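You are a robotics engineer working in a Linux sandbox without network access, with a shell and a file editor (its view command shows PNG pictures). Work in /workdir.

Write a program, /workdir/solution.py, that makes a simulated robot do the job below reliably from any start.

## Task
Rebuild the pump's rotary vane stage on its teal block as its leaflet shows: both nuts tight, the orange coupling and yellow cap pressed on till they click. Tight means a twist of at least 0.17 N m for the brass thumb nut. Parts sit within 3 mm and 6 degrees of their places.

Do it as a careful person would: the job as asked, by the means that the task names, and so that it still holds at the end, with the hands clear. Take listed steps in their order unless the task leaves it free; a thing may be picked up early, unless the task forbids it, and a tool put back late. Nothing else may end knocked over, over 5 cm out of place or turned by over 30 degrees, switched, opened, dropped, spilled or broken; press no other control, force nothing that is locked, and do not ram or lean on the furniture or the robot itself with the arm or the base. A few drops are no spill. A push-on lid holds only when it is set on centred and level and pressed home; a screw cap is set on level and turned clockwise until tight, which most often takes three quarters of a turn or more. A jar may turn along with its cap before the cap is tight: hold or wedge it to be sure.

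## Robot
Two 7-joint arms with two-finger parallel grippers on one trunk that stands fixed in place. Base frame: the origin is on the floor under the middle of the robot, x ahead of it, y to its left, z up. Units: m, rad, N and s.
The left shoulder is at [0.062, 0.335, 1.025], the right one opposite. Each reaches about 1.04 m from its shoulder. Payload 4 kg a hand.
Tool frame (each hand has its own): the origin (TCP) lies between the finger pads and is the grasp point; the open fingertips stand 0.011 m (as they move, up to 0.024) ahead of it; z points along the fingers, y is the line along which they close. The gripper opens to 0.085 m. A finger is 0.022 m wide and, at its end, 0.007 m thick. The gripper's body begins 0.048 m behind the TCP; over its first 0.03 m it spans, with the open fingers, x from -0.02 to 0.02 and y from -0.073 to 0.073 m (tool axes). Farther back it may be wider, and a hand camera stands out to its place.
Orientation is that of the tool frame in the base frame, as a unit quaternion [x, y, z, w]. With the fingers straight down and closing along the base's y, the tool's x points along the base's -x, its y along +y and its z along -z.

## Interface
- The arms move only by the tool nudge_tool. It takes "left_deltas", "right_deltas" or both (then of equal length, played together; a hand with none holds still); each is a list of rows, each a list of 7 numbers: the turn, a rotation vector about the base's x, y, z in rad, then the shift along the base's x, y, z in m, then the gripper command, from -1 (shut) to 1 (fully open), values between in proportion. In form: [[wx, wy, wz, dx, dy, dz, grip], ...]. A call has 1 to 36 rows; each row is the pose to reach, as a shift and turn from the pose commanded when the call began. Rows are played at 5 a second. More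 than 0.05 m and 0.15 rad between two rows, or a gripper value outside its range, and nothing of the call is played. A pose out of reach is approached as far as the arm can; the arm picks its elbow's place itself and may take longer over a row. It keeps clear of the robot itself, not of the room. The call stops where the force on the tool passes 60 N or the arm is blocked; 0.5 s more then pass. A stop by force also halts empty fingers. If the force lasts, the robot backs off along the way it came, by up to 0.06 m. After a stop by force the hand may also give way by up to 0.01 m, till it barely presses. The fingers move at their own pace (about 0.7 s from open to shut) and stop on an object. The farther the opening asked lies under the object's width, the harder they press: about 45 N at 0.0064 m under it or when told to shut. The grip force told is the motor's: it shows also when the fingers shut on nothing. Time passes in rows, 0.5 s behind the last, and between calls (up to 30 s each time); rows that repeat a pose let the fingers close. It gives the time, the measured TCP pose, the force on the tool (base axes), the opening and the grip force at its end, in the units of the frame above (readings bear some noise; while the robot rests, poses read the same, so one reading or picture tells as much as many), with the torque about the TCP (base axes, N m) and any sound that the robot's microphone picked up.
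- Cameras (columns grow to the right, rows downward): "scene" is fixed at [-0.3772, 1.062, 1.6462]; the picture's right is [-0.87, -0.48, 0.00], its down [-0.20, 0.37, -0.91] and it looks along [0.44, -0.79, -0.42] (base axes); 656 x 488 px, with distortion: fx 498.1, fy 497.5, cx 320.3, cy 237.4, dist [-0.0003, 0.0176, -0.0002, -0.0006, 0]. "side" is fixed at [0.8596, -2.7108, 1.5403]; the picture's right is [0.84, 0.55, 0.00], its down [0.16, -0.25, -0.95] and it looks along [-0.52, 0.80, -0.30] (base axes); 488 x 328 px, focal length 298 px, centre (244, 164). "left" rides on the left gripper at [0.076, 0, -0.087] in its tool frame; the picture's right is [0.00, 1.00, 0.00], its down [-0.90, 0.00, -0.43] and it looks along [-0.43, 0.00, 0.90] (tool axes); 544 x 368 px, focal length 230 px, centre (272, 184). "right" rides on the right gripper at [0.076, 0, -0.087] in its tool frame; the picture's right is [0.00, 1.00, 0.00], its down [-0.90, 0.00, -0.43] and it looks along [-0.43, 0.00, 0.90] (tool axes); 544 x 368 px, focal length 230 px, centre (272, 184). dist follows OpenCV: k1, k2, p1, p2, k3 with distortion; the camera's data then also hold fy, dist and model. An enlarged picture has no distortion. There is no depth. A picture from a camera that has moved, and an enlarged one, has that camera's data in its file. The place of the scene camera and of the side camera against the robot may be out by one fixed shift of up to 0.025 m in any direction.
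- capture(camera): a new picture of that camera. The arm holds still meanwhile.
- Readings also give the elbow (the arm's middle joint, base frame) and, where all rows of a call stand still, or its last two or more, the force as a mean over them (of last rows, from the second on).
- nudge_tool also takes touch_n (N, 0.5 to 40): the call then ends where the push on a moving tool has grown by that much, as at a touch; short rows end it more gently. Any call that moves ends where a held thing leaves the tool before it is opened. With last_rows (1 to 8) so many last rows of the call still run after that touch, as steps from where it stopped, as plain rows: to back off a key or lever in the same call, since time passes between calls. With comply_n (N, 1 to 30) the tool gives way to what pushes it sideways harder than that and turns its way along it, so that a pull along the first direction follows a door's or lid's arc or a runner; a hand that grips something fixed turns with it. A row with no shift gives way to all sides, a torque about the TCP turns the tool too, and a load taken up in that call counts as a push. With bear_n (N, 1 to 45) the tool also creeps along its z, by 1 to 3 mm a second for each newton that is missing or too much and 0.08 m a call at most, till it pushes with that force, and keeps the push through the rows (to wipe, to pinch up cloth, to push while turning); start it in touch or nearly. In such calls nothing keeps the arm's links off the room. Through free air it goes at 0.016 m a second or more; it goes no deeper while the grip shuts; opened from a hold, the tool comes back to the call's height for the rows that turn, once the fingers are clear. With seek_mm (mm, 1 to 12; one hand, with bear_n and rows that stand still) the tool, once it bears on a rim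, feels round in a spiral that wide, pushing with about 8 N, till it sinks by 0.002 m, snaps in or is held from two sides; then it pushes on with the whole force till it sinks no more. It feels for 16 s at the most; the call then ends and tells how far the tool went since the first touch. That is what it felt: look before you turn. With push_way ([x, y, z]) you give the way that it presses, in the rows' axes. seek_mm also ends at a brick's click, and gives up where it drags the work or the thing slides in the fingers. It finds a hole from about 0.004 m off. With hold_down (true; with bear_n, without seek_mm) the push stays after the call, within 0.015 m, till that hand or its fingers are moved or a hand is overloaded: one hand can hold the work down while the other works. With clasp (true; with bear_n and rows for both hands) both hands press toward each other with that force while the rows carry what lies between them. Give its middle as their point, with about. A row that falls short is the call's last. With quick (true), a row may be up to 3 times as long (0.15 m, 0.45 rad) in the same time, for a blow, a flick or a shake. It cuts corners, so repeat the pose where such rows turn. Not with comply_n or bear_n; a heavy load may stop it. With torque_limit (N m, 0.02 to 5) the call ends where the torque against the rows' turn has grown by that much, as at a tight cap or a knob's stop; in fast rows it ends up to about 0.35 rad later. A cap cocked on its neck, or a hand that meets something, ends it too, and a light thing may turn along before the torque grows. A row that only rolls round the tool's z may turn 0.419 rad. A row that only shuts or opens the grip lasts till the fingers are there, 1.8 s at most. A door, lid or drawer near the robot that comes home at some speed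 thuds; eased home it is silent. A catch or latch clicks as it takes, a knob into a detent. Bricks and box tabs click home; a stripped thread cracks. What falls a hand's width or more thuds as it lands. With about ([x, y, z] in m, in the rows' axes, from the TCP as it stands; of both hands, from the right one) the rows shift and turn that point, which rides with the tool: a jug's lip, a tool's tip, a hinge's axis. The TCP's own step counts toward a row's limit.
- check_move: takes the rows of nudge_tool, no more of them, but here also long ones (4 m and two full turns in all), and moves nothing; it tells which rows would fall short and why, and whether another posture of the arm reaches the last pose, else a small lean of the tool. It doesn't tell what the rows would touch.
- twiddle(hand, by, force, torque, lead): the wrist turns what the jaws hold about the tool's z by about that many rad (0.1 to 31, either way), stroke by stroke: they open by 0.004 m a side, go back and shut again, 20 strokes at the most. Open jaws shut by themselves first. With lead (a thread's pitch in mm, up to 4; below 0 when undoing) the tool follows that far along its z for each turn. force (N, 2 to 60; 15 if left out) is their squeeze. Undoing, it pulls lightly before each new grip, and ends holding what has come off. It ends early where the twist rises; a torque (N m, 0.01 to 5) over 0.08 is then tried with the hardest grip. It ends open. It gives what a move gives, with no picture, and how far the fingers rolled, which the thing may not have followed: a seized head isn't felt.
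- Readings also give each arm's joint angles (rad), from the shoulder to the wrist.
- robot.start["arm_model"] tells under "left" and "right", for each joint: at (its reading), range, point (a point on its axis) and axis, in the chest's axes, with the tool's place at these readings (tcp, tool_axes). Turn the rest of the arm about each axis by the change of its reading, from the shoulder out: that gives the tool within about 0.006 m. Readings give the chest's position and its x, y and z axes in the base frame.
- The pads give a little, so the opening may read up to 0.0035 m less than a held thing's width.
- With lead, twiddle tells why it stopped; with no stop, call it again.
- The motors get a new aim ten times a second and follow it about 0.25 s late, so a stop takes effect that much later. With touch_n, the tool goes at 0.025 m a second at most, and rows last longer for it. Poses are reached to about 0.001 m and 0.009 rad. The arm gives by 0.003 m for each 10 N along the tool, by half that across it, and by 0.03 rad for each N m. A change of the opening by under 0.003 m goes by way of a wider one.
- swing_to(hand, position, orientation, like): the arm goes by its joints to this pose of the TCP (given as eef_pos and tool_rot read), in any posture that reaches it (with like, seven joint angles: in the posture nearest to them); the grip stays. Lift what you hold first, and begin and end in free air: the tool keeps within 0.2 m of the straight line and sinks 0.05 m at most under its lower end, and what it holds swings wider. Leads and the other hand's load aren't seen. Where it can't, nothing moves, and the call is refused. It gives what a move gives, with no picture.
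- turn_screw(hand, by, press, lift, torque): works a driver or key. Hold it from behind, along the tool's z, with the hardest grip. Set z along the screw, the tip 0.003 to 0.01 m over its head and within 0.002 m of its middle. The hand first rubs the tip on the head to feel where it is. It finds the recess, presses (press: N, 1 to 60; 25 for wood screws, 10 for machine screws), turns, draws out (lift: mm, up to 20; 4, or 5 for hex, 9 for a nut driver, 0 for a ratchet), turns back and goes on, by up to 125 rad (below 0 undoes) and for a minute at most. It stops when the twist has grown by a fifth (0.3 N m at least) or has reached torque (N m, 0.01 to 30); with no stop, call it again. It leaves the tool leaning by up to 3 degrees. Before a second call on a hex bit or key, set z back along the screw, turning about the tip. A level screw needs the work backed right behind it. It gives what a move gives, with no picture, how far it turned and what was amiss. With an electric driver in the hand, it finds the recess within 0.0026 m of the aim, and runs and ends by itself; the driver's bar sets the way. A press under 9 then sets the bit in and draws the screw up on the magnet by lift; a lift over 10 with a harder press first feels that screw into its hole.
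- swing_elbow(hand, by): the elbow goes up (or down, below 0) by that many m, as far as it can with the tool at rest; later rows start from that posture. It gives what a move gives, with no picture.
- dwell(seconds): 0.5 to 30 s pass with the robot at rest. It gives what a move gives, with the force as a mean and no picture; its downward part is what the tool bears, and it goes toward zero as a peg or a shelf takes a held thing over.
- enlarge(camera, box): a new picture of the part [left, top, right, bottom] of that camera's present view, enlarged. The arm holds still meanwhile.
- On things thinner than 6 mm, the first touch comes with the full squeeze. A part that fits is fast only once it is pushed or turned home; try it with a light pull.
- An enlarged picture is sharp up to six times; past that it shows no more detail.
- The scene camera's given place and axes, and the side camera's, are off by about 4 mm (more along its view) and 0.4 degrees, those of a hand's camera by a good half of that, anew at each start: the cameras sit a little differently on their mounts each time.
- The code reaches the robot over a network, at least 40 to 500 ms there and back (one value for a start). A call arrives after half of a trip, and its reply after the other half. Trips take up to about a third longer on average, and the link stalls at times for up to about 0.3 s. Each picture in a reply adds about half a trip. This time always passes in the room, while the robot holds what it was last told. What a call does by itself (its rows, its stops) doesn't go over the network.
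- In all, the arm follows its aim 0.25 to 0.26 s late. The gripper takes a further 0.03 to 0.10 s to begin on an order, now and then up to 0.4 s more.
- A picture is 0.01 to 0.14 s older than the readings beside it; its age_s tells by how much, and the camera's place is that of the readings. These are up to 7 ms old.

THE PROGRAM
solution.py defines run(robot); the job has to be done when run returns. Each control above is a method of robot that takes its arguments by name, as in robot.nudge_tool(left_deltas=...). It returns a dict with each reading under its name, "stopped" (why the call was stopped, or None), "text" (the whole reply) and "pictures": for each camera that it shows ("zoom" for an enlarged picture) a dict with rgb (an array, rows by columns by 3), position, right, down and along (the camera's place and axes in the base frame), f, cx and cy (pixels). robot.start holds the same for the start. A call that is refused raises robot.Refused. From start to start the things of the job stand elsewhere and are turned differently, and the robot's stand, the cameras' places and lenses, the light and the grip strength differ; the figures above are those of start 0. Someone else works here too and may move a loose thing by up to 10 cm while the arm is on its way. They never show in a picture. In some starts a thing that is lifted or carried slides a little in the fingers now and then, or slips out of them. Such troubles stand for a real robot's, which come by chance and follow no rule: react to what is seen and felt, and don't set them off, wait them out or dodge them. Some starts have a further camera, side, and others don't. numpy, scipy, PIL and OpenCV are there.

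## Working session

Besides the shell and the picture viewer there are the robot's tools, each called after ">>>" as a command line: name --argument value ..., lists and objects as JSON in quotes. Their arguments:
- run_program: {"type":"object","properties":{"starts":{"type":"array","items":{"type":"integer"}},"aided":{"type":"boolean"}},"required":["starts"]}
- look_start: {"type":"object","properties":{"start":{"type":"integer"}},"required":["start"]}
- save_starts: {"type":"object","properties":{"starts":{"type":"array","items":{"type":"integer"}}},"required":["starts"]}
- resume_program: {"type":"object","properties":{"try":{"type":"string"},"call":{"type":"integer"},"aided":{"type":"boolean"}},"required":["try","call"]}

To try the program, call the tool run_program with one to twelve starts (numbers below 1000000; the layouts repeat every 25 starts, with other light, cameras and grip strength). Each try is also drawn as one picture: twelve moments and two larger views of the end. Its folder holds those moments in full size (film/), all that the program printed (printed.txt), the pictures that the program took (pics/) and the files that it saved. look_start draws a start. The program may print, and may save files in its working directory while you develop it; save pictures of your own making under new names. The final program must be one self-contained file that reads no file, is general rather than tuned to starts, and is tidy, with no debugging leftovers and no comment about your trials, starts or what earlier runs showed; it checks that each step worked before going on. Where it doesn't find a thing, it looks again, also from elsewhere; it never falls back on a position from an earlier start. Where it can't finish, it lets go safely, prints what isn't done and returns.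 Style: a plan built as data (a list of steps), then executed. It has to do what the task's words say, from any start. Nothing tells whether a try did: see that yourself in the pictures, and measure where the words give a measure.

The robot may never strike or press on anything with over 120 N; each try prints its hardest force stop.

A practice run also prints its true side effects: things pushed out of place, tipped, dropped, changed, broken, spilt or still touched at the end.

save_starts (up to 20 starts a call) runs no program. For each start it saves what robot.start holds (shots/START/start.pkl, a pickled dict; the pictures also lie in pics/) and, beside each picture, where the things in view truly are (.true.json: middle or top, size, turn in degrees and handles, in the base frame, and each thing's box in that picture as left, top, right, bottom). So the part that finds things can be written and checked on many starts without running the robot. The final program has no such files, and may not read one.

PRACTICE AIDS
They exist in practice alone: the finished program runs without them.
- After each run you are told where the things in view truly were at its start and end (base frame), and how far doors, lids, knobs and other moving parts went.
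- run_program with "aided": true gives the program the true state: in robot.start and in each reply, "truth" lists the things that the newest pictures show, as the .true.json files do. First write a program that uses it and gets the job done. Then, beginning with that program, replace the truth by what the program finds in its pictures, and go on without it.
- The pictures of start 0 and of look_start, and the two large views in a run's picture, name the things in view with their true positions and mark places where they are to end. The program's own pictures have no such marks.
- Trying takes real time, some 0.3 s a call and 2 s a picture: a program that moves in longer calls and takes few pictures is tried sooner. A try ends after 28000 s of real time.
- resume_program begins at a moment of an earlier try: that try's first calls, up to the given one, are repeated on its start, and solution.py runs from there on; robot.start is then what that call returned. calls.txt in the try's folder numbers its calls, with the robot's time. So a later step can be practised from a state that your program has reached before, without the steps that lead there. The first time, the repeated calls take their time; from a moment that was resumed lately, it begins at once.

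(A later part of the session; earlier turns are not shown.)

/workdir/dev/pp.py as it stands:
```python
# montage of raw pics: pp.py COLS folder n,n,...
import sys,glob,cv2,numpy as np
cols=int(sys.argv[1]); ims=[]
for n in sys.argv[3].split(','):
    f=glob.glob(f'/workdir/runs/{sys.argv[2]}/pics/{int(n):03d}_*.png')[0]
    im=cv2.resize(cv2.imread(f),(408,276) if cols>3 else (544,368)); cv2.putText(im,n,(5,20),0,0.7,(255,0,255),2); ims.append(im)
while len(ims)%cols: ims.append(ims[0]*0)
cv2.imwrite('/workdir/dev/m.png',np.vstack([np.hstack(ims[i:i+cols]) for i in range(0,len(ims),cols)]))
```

View /workdir/dev/check_vanes.png

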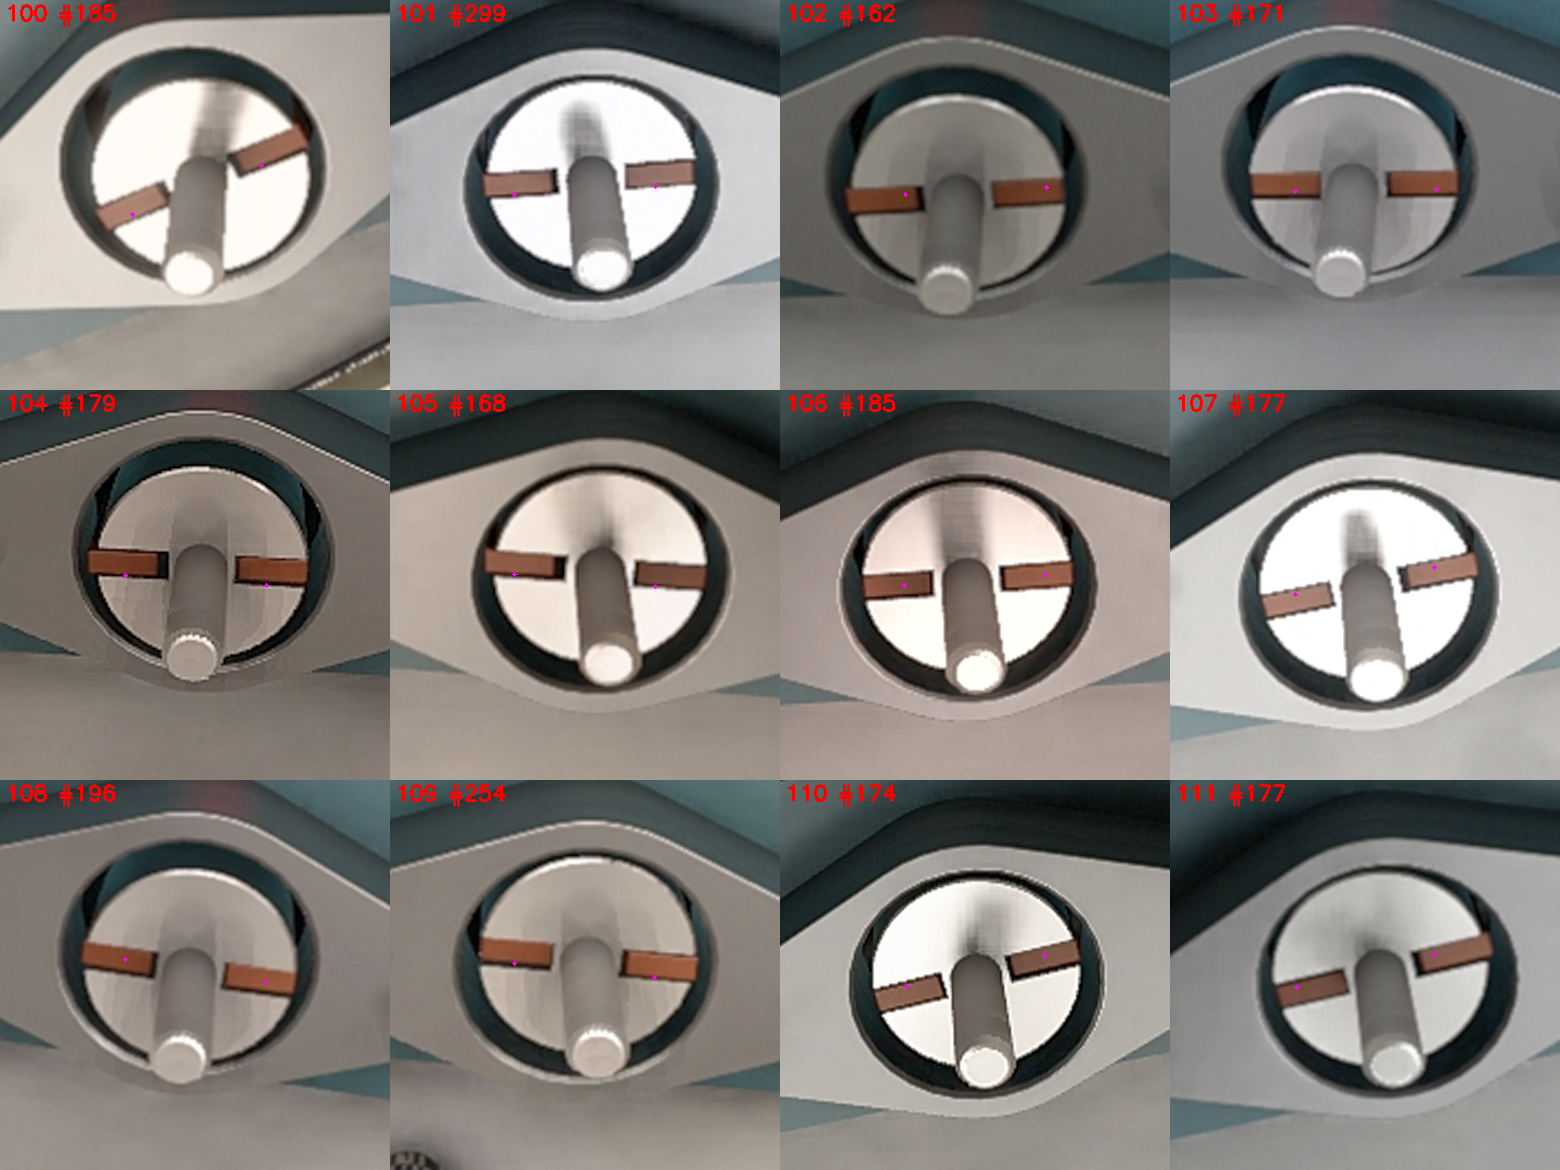

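View /workdir/dev/check_rest.png

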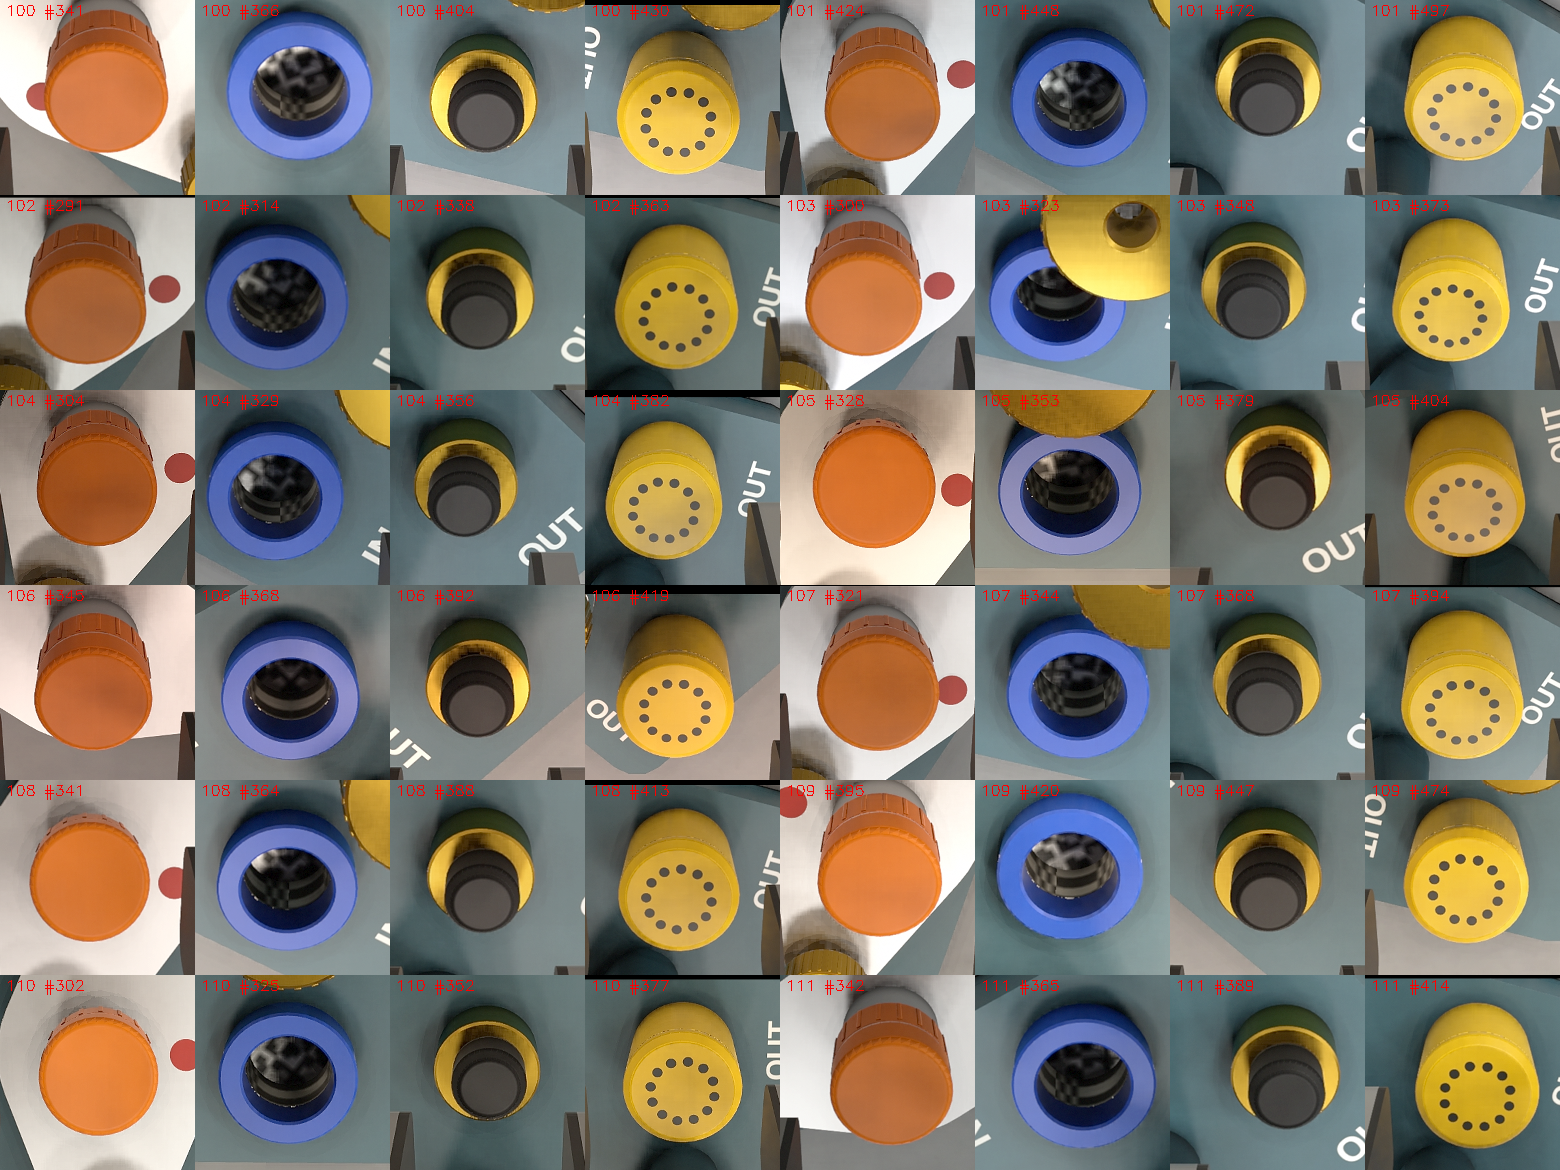

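```bash
cd /workdir && for s in 101 109 111; do echo "== $s"; python3 dev/ver.py $s | tr '|' '\n' | awk '$1>50 && $1<305' | tr '\n' '|' | sed 's/  */ /g'; echo; done; cmp solution.py runs/048_start111/solution.py && echo same
```

```text
== 101
 54 [294 -14] 1.14 1056 | 56 [ 339 -100] 1.14 1146 | 67 [-216 11] 1.023 836 | 70 [-209 12] 0.964 552 | 73 [-202 14] 0.89 447 | 78 [-150 -146] 1.069 1086 | 80 [ -25 -125] 1.069 1146 | 81 [-175 -62] 1.069 1142 | 83 [ -21 -126] 1.069 1146 | 84 [ -38 -188] 1.069 1156 | 85 [-337 180] 1.069 1142 | 86 [-324 164] 1.069 1156 | 87 [-337 180] 1.069 1142 | 89 [-324 164] 1.069 1156 | 90 [-137 82] 1.069 1142 | 91 [-136 82] 1.069 1142 | 92 [ -33 -120] 1.069 1146 | 93 [-114 -157] 1.069 1146 | 94 [-114 -157] 1.069 1146 | 95 [-190 -134] 1.069 1142 | 96 [-175 -62] 1.069 771 | 99 [-155 -56] 0.963 521 | 101 [-178 -46] 0.962 713 | 104 [-166 -61] 0.972 550 | 106 [-161 -60] 0.9 439 | 111 [-156 -58] 0.863 346 | 114 [-32 -4] 0.979 317 | 115 [23 -1] 0.98 346 | 117 [27 -1] 0.95 305 | 121 [-12 -3] 0.937 319 | 126 [29 -1] 0.932 281 | 128 [-13 -2] 0.932 354 | 134 [-7 -8] 0.992 366 | 136 [-25 18] 1.003 432 | 138 [ -1 -28] 0.976 375 | 141 [21 -6] 1.06 478 | 143 [13 7] 1.02 384 | 145 [164 73] 0.982 1097 | 147 [165 75] 0.959 1142 | 152 [165 75] 0.923 960 | 155 [-12 -23] 1.026 828 | 156 [8 8] 1.026 520 | 158 [10 9] 0.985 442 | 162 [-4 -8] 0.974 828 | 168 [10 10] 0.973 422 | 169 [-3 -3] 0.973 991 | 172 [171 19] 0.964 1146 | 174 [176 20] 0.909 1146 | 178 [177 20] 0.887 1156 | 181 [37 0] 0.978 367 | 184 [42 1] 0.936 311 | 196 [ 4 20] 0.984 518 | 197 [15 0] 0.984 1156 | 199 [174 -28] 0.961 1142 | 201 [178 -28] 0.908 1142 | 205 [180 -27] 0.887 1142 | 212 [13 5] 1.069 650 | 213 [161 7] 1.069 482 | 214 [ 8 -123] 1.069 1142 | 215 [ 31 150] 1.069 1142 | 216 [ -5 -185] 1.069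 1142 | 217 [-104 88] 1.069 1142 | 218 [166 -69] 1.069 1142 | 219 [166 -24] 1.069 1146 | 220 [165 22] 1.069 1142 | 221 [203 -14] 1.069 1142 | 223 [-14 125] 1.069 1146 | 225 [226 -1] 0.963 1142 | 228 [238 -26] 0.961 1146 | 232 [-16 150] 0.962 1146 | 234 [-17 128] 0.962 1142 | 239 [233 -23] 0.962 1146 | 241 [245 -24] 0.867 1142 | 245 [250 -23] 0.851 1156 | 248 [ 74 -138] 0.959 1142 | 251 [ 84 -71] 0.865 1142 | 256 [ 86 -73] 0.962 1142 | 258 [ 60 -82] 0.96 1146 | 261 [ 83 -95] 0.99 1142 | 263 [ 85 -94] 0.895 1146 | 267 [ 86 -95] 0.88 1142 | 271 [-347 -53] 0.897 1142 | 274 [ 190 -133] 0.791 1142 | 279 [ 84 -104] 0.961 1142 | 281 [ 85 -99] 0.89 1146 | 285 [ 86 -95] 0.869 1142 | 289 [23 0] 0.98 351 | 291 [21 0] 0.937 318 | 299 [ 1 19] 0.984 514 | 300 [-12 0] 0.984 1146 | 302 [-142 -146] 0.961 836 | 304 [-139 -137] 0.883 643 |
== 109
 51 [-174 138] 1.141 1142 | 52 [-255 15] 1.141 1156 | 55 [ 69 -106] 0.982 521 | 57 [ 68 -106] 0.909 401 | 62 [ 64 -106] 0.873 304 | 66 [24 2] 0.998 285 | 67 [-18 0] 0.997 351 | 70 [-20 0] 0.957 292 | 73 [7 0] 0.946 285 | 78 [4 1] 0.94 285 | 83 [-21 0] 0.942 271 | 84 [11 1] 0.942 313 | 90 [ 7 11] 0.993 367 | 92 [ 20 -16] 1.01 451 | 94 [ 4 26] 0.975 377 | 97 [-20 7] 1.06 466 | 99 [-12 -10] 1.022 386 | 101 [-252 12] 0.981 1067 | 104 [-252 11] 0.96 1146 | 109 [-252 12] 0.925 928 | 112 [-1 37] 1.029 743 | 113 [ 0 -5] 1.029 578 | 116 [ 1 -6] 0.986 484 | 119 [ 1 20] 0.975 743 | 125 [ 1 -5] 0.975 461 | 126 [ 1 15] 0.975 892 | 128 [-194 93] 0.965 1142 | 131 [-192 94] 0.908 1142 | 135 [-192 92] 0.887 1146 | 140 [-22 0] 0.978 344 | 142 [-21 -2] 0.937 309 | 152 [ -2 -18] 0.984 503 | 153 [13 8] 0.984 1142 | 156 [-227 58] 0.962 1142 | 158 [-229 59] 0.908 1146 | 162 [-231 60] 0.888 1142 | 169 [-17 -2] 1.068 582 | 170 [-213 63] 1.068 495 | 171 [-123 -73] 1.068 1142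 | 172 [-42 -83] 1.068 1156 | 173 [-55 178] 1.068 1142 | 174 [-24 128] 1.068 1146 | 175 [-119 -124] 1.068 1146 | 176 [-170 127] 1.068 1146 | 177 [-198 91] 1.068 1142 | 179 [-222 54] 1.068 1146 | 181 [-224 49] 0.987 1142 | 183 [-216 54] 0.98 1146 | 186 [-222 59] 0.962 1142 | 188 [-224 56] 0.888 1142 | 192 [-226 54] 0.871 1146 | 196 [-115 187] 0.96 1083 | 198 [-59 123] 0.826 1146 | 204 [-77 138] 0.963 1146 | 206 [-69 162] 0.961 1142 | 211 [-89 156] 0.993 1142 | 213 [-88 156] 0.897 1142 | 218 [-89 155] 0.882 1156 | 221 [ 630 -2509] 0.878 1146 | 223 [-69 662] 0.771 1146 | 229 [ 32 115] 0.959 1142 | 231 [ 27 113] 0.89 1146 | 235 [ 24 111] 0.87 1142 | 239 [-40 0] 0.98 357 | 241 [-43 1] 0.938 299 | 254 [-1 20] 0.984 503 | 255 [-12 0] 0.984 1142 | 257 [126 150] 0.961 603 | 259 [119 153] 0.884 497 | 263 [115 154] 0.862 440 | 266 [12 17] 0.971 414 | 267 [12 17] 0.972 414 | 268 [12 15] 0.972 408 | 270 [-37 -7] 0.972 326 | 272 [-37 -5] 0.965 317 | 275 [4 9] 0.951 406 | 280 [-36 -4] 0.959 311 | 281 [3 8] 0.959 464 | 283 [-24 143] 0.962 1146 | 286 [-30 145] 0.88 1146 | 290 [-34 143] 0.858 1142 | 293 [93 12] 0.968 946 | 294 [-5 14] 0.968 365 | 296 [-4 17] 0.942 343 | 299 [70 7] 0.93 946 |
== 111
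 51 [189 32] 1.169 1142 | 57 [370 77] 1.141 1142 | 59 [-13 168] 1.141 1146 | 65 [-179 -137] 1.139 1142 | 68 [-204 -133] 0.981 557 | 70 [-206 -132] 0.908 412 | 75 [-209 -132] 0.872 317 | 81 [-34 -6] 0.997 300 | 82 [14 -3] 0.997 361 | 84 [16 -4] 0.958 301 | 87 [-13 -5] 0.945 300 | 94 [18 -4] 0.941 278 | 95 [-14 -6] 0.941 323 | 97 [ 90 136] 0.982 1007 | 100 [ 91 137] 0.959 1142 | 104 [ 91 136] 0.923 873 | 108 [-33 -6] 1.027 811 | 109 [13 -4] 1.027 405 | 111 [14 -4] 0.985 343 | 115 [-15 -1] 0.973 812 | 121 [15 -4] 0.974 325 | 122 [-10 -2] 0.973 949 | 125 [128 102] 0.973 1142 | 127 [130 102] 0.916 1156 | 131 [130 102] 0.897 1142 | 136 [-22 3] 0.99 337 | 138 [-18 2] 0.946 295 | 149 [ 3 18] 0.986 512 | 150 [17 -3] 0.986 1142 | 152 [162 68] 0.972 1146 | 154 [162 69] 0.916 1142 | 159 [164 69] 0.897 1156 | 162 [23 -4] 0.991 335 | 164 [19 -4] 0.947 295 | 177 [ 4 19] 0.983 512 | 178 [-12 -3] 0.984 1142 | 180 [ -47 -246] 0.941 563 | 182 [ -49 -231] 0.858 515 | 186 [ -50 -224] 0.839 485 | 190 [-45 10] 0.964 441 | 191 [28 12] 0.964 398 | 193 [35 12] 0.939 371 | 196 [-15 2] 0.927 440 | 202 [36 11] 0.936 363 | 203 [-6 -2] 0.936 451 | 205 [ 193 -113] 0.964 1146 | 208 [ 197 -107] 0.879 1146 | 213 [ 85 -53] 1.069 494 | 214 [141 50] 1.069 640 | 215 [323 -55] 1.069 1142 | 216 [ 70 -222] 1.069 1146 | 217 [ 244 -152] 1.069 1142 | 218 [ 116 -254] 1.069 1142 | 219 [199 21] 1.069 1156 | 220 [218 -76] 1.069 1156 | 223 [226 -55] 0.964 1125 | 225 [203 -52] 0.961 1097 | 227 [222 -59] 0.961 1142 | 230 [226 -53] 0.878 1142 | 234 [228 -50] 0.858 1142 | 237 [ 37 -52] 0.968 1030 | 238 [10 17] 0.969 471 | 240 [11 19] 0.943 420 | 243 [ 44 -26] 0.932 1030 | 262 [41 9] 0.96 375 | 263 [ 38 -13] 0.96 1142 | 265 [ 94 -249] 0.95 1142 | 267 [ 89 -242] 0.868 1142 | 271 [ 87 -236] 0.848 1142 | 274 [-78 -61] 0.959 1049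 | 275 [14 15] 0.959 402 | 277 [16 15] 0.933 365 | 281 [-62 -30] 0.921 1049 | 286 [14 15] 0.959 398 | 287 [-54 -17] 0.959 1146 | 289 [19 16] 1.016 437 | 290 [-54 -14] 1.016 1142 | 292 [-49 -16] 0.962 1146 | 294 [-50 -18] 0.945 1142 | 298 [-51 -23] 0.922 1142 |
same
```

```bash
cd /workdir && sed -n 1,40p solution.py; grep -n "open(\|imwrite\|imread\|pickle\|truth\|sleep\|np.load\|np.save\|dwell" solution.py; echo ---; grep -n "#" solution.py | cut -c1-150 | grep -iv "^[0-9]*: *# --" | sed 's/.*#/#/' | sort -u | head -70; echo ---; grep -n "print(" solution.py
```

```text
"""Rebuilds the pump's rotary vane stage on its block.

PLAN, at the end of this file, lists the leaflet's steps; run() carries them out. Things are
found by fitting their known shapes to the edges in the hand cameras' pictures. Poses are
4 x 4 matrices in the base frame; lengths are in metres unless they are marked as mm.
"""
from collections import Counter
from contextlib import suppress
from dataclasses import dataclass, replace
from functools import cached_property, lru_cache, partial
from itertools import chain, islice, product
from typing import Callable

import cv2
import numpy as np
from scipy.optimize import least_squares
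from scipy.spatial import ConvexHull, cKDTree
from scipy.spatial.transform import Rotation

MM = 0.001
DEG = np.pi / 180
UP = np.array([0.0, 0.0, 1.0])


class Trouble(Exception):
    """Something did not go as it should; the message says what was seen or felt."""


# ---------------------------------------------------------------------------- frames

def frame(shift=(0, 0, 0), turn=(0, 0, 0)):
    pose = np.eye(4)
    pose[:3, :3] = cv2.Rodrigues(np.array(turn, float))[0]
    pose[:3, 3] = shift
    return pose


def yawed(angle, shift=(0, 0, 0)):
    return frame(shift, (0, 0, angle))

---
# How far (mm) the fingertips reach past the point that they pinch and stand beside it, the firmest first.
# N m per N: what the pads pass on to a nut without slipping
# N m, for the thumb nuts
# None as long as it has to be looked for
# The least and the most hue (degrees, from -30), saturation and brightness (the table's is 1).
# The least and the most red, green and blue of the light colours where glare washes them out.
# Ways to lie: degrees of tilt, and of spin about the thing's own axis.
# Where to look, against the block: x, y, the hand's twist (degrees), the camera's distance.
# a picture of the same things from a little to one side
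# a thing that is tilted by more counts as fallen
# above the table, for all that is carried across it
# across the place where it is gripped
# how else than upright it may lie
# how far along its own x the fingers stand off its middle
# how far along its own y the place where it is gripped lies
# how it may be let go, to tip over toward upright
# how much wider than the thing the fingers open
# mm
# mm above the seat at which the part first meets its guide
# mm above the seat at which the setting-on ends
# mm along x by which it keeps off the seat till it is in its guide
# mm by which it may stick above that and still be let go
# mm, of the studs
# once in its guide, it goes home by its own weight
# points at which things were seen to stand on the table
# points of the table at which something unknown showed
# round a thing that is put down
# studs and ports along the block, the shaft across it
# the brass port, which looks much like a nut
# the elbow up, and every joint far from its ends
# the fingers must close along its own y
# the height above its foot down to which the fingers may reach
# the height above its foot up to which it lacks that colour
# the heights above its foot at which it can be pinched when it has fallen
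# the share of their visible edges that the pictures bear out
# the thing against which its seat is given
# the thing that it holds, and its pose in the tool frame
# the tool's pose in the thing's frame
# the tool's poses in grasps that failed
# the turn after which it looks the same again; 0 if it is round
# the widest opening, and the breadth of a finger
# to find a thing, to see it where it is expected, to follow it
# what looked like a part from afar and was none from close by
# where it may stand in the rotor stand
# where its red dot is
# where the block is sought till the table is measured
---
1532:                print(f"Not seen so far: {kind.name}")
1736:                print(f"  {trouble}")
1763:                print("  the nut binds before it is down; it is turned back")
1909:            print(f"  the {step.kind.name} stopped {left / MM:.0f} mm short")
2002:                print(f"  the {step.kind.name} does not show on its place")
2004:                print(f"  {trouble}")
2048:            print(f"Done: {remaining.pop(0).words}")
2050:        print(f"Gave up: {trouble!r}")
2051:        print("Not done: " + "; ".join(step.words for step in remaining))
```

```bash
cd /workdir && python3 dev/pp.py 4 048_start101 70,73,104,205,239,256,261,279 && cp dev/m.png dev/a.png && python3 dev/pp.py 4 048_start109 162,186,204,229 && cp dev/m.png dev/b.png && python3 dev/pp.py 4 048_start111 205,208,227,290 && python3 -c "
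import cv2,numpy as np
cv2.imwrite('dev/check_troubles.png',np.vstack([cv2.imread(f'dev/{n}.png') for n in 'abm']))"
```

```text
(no output)
```

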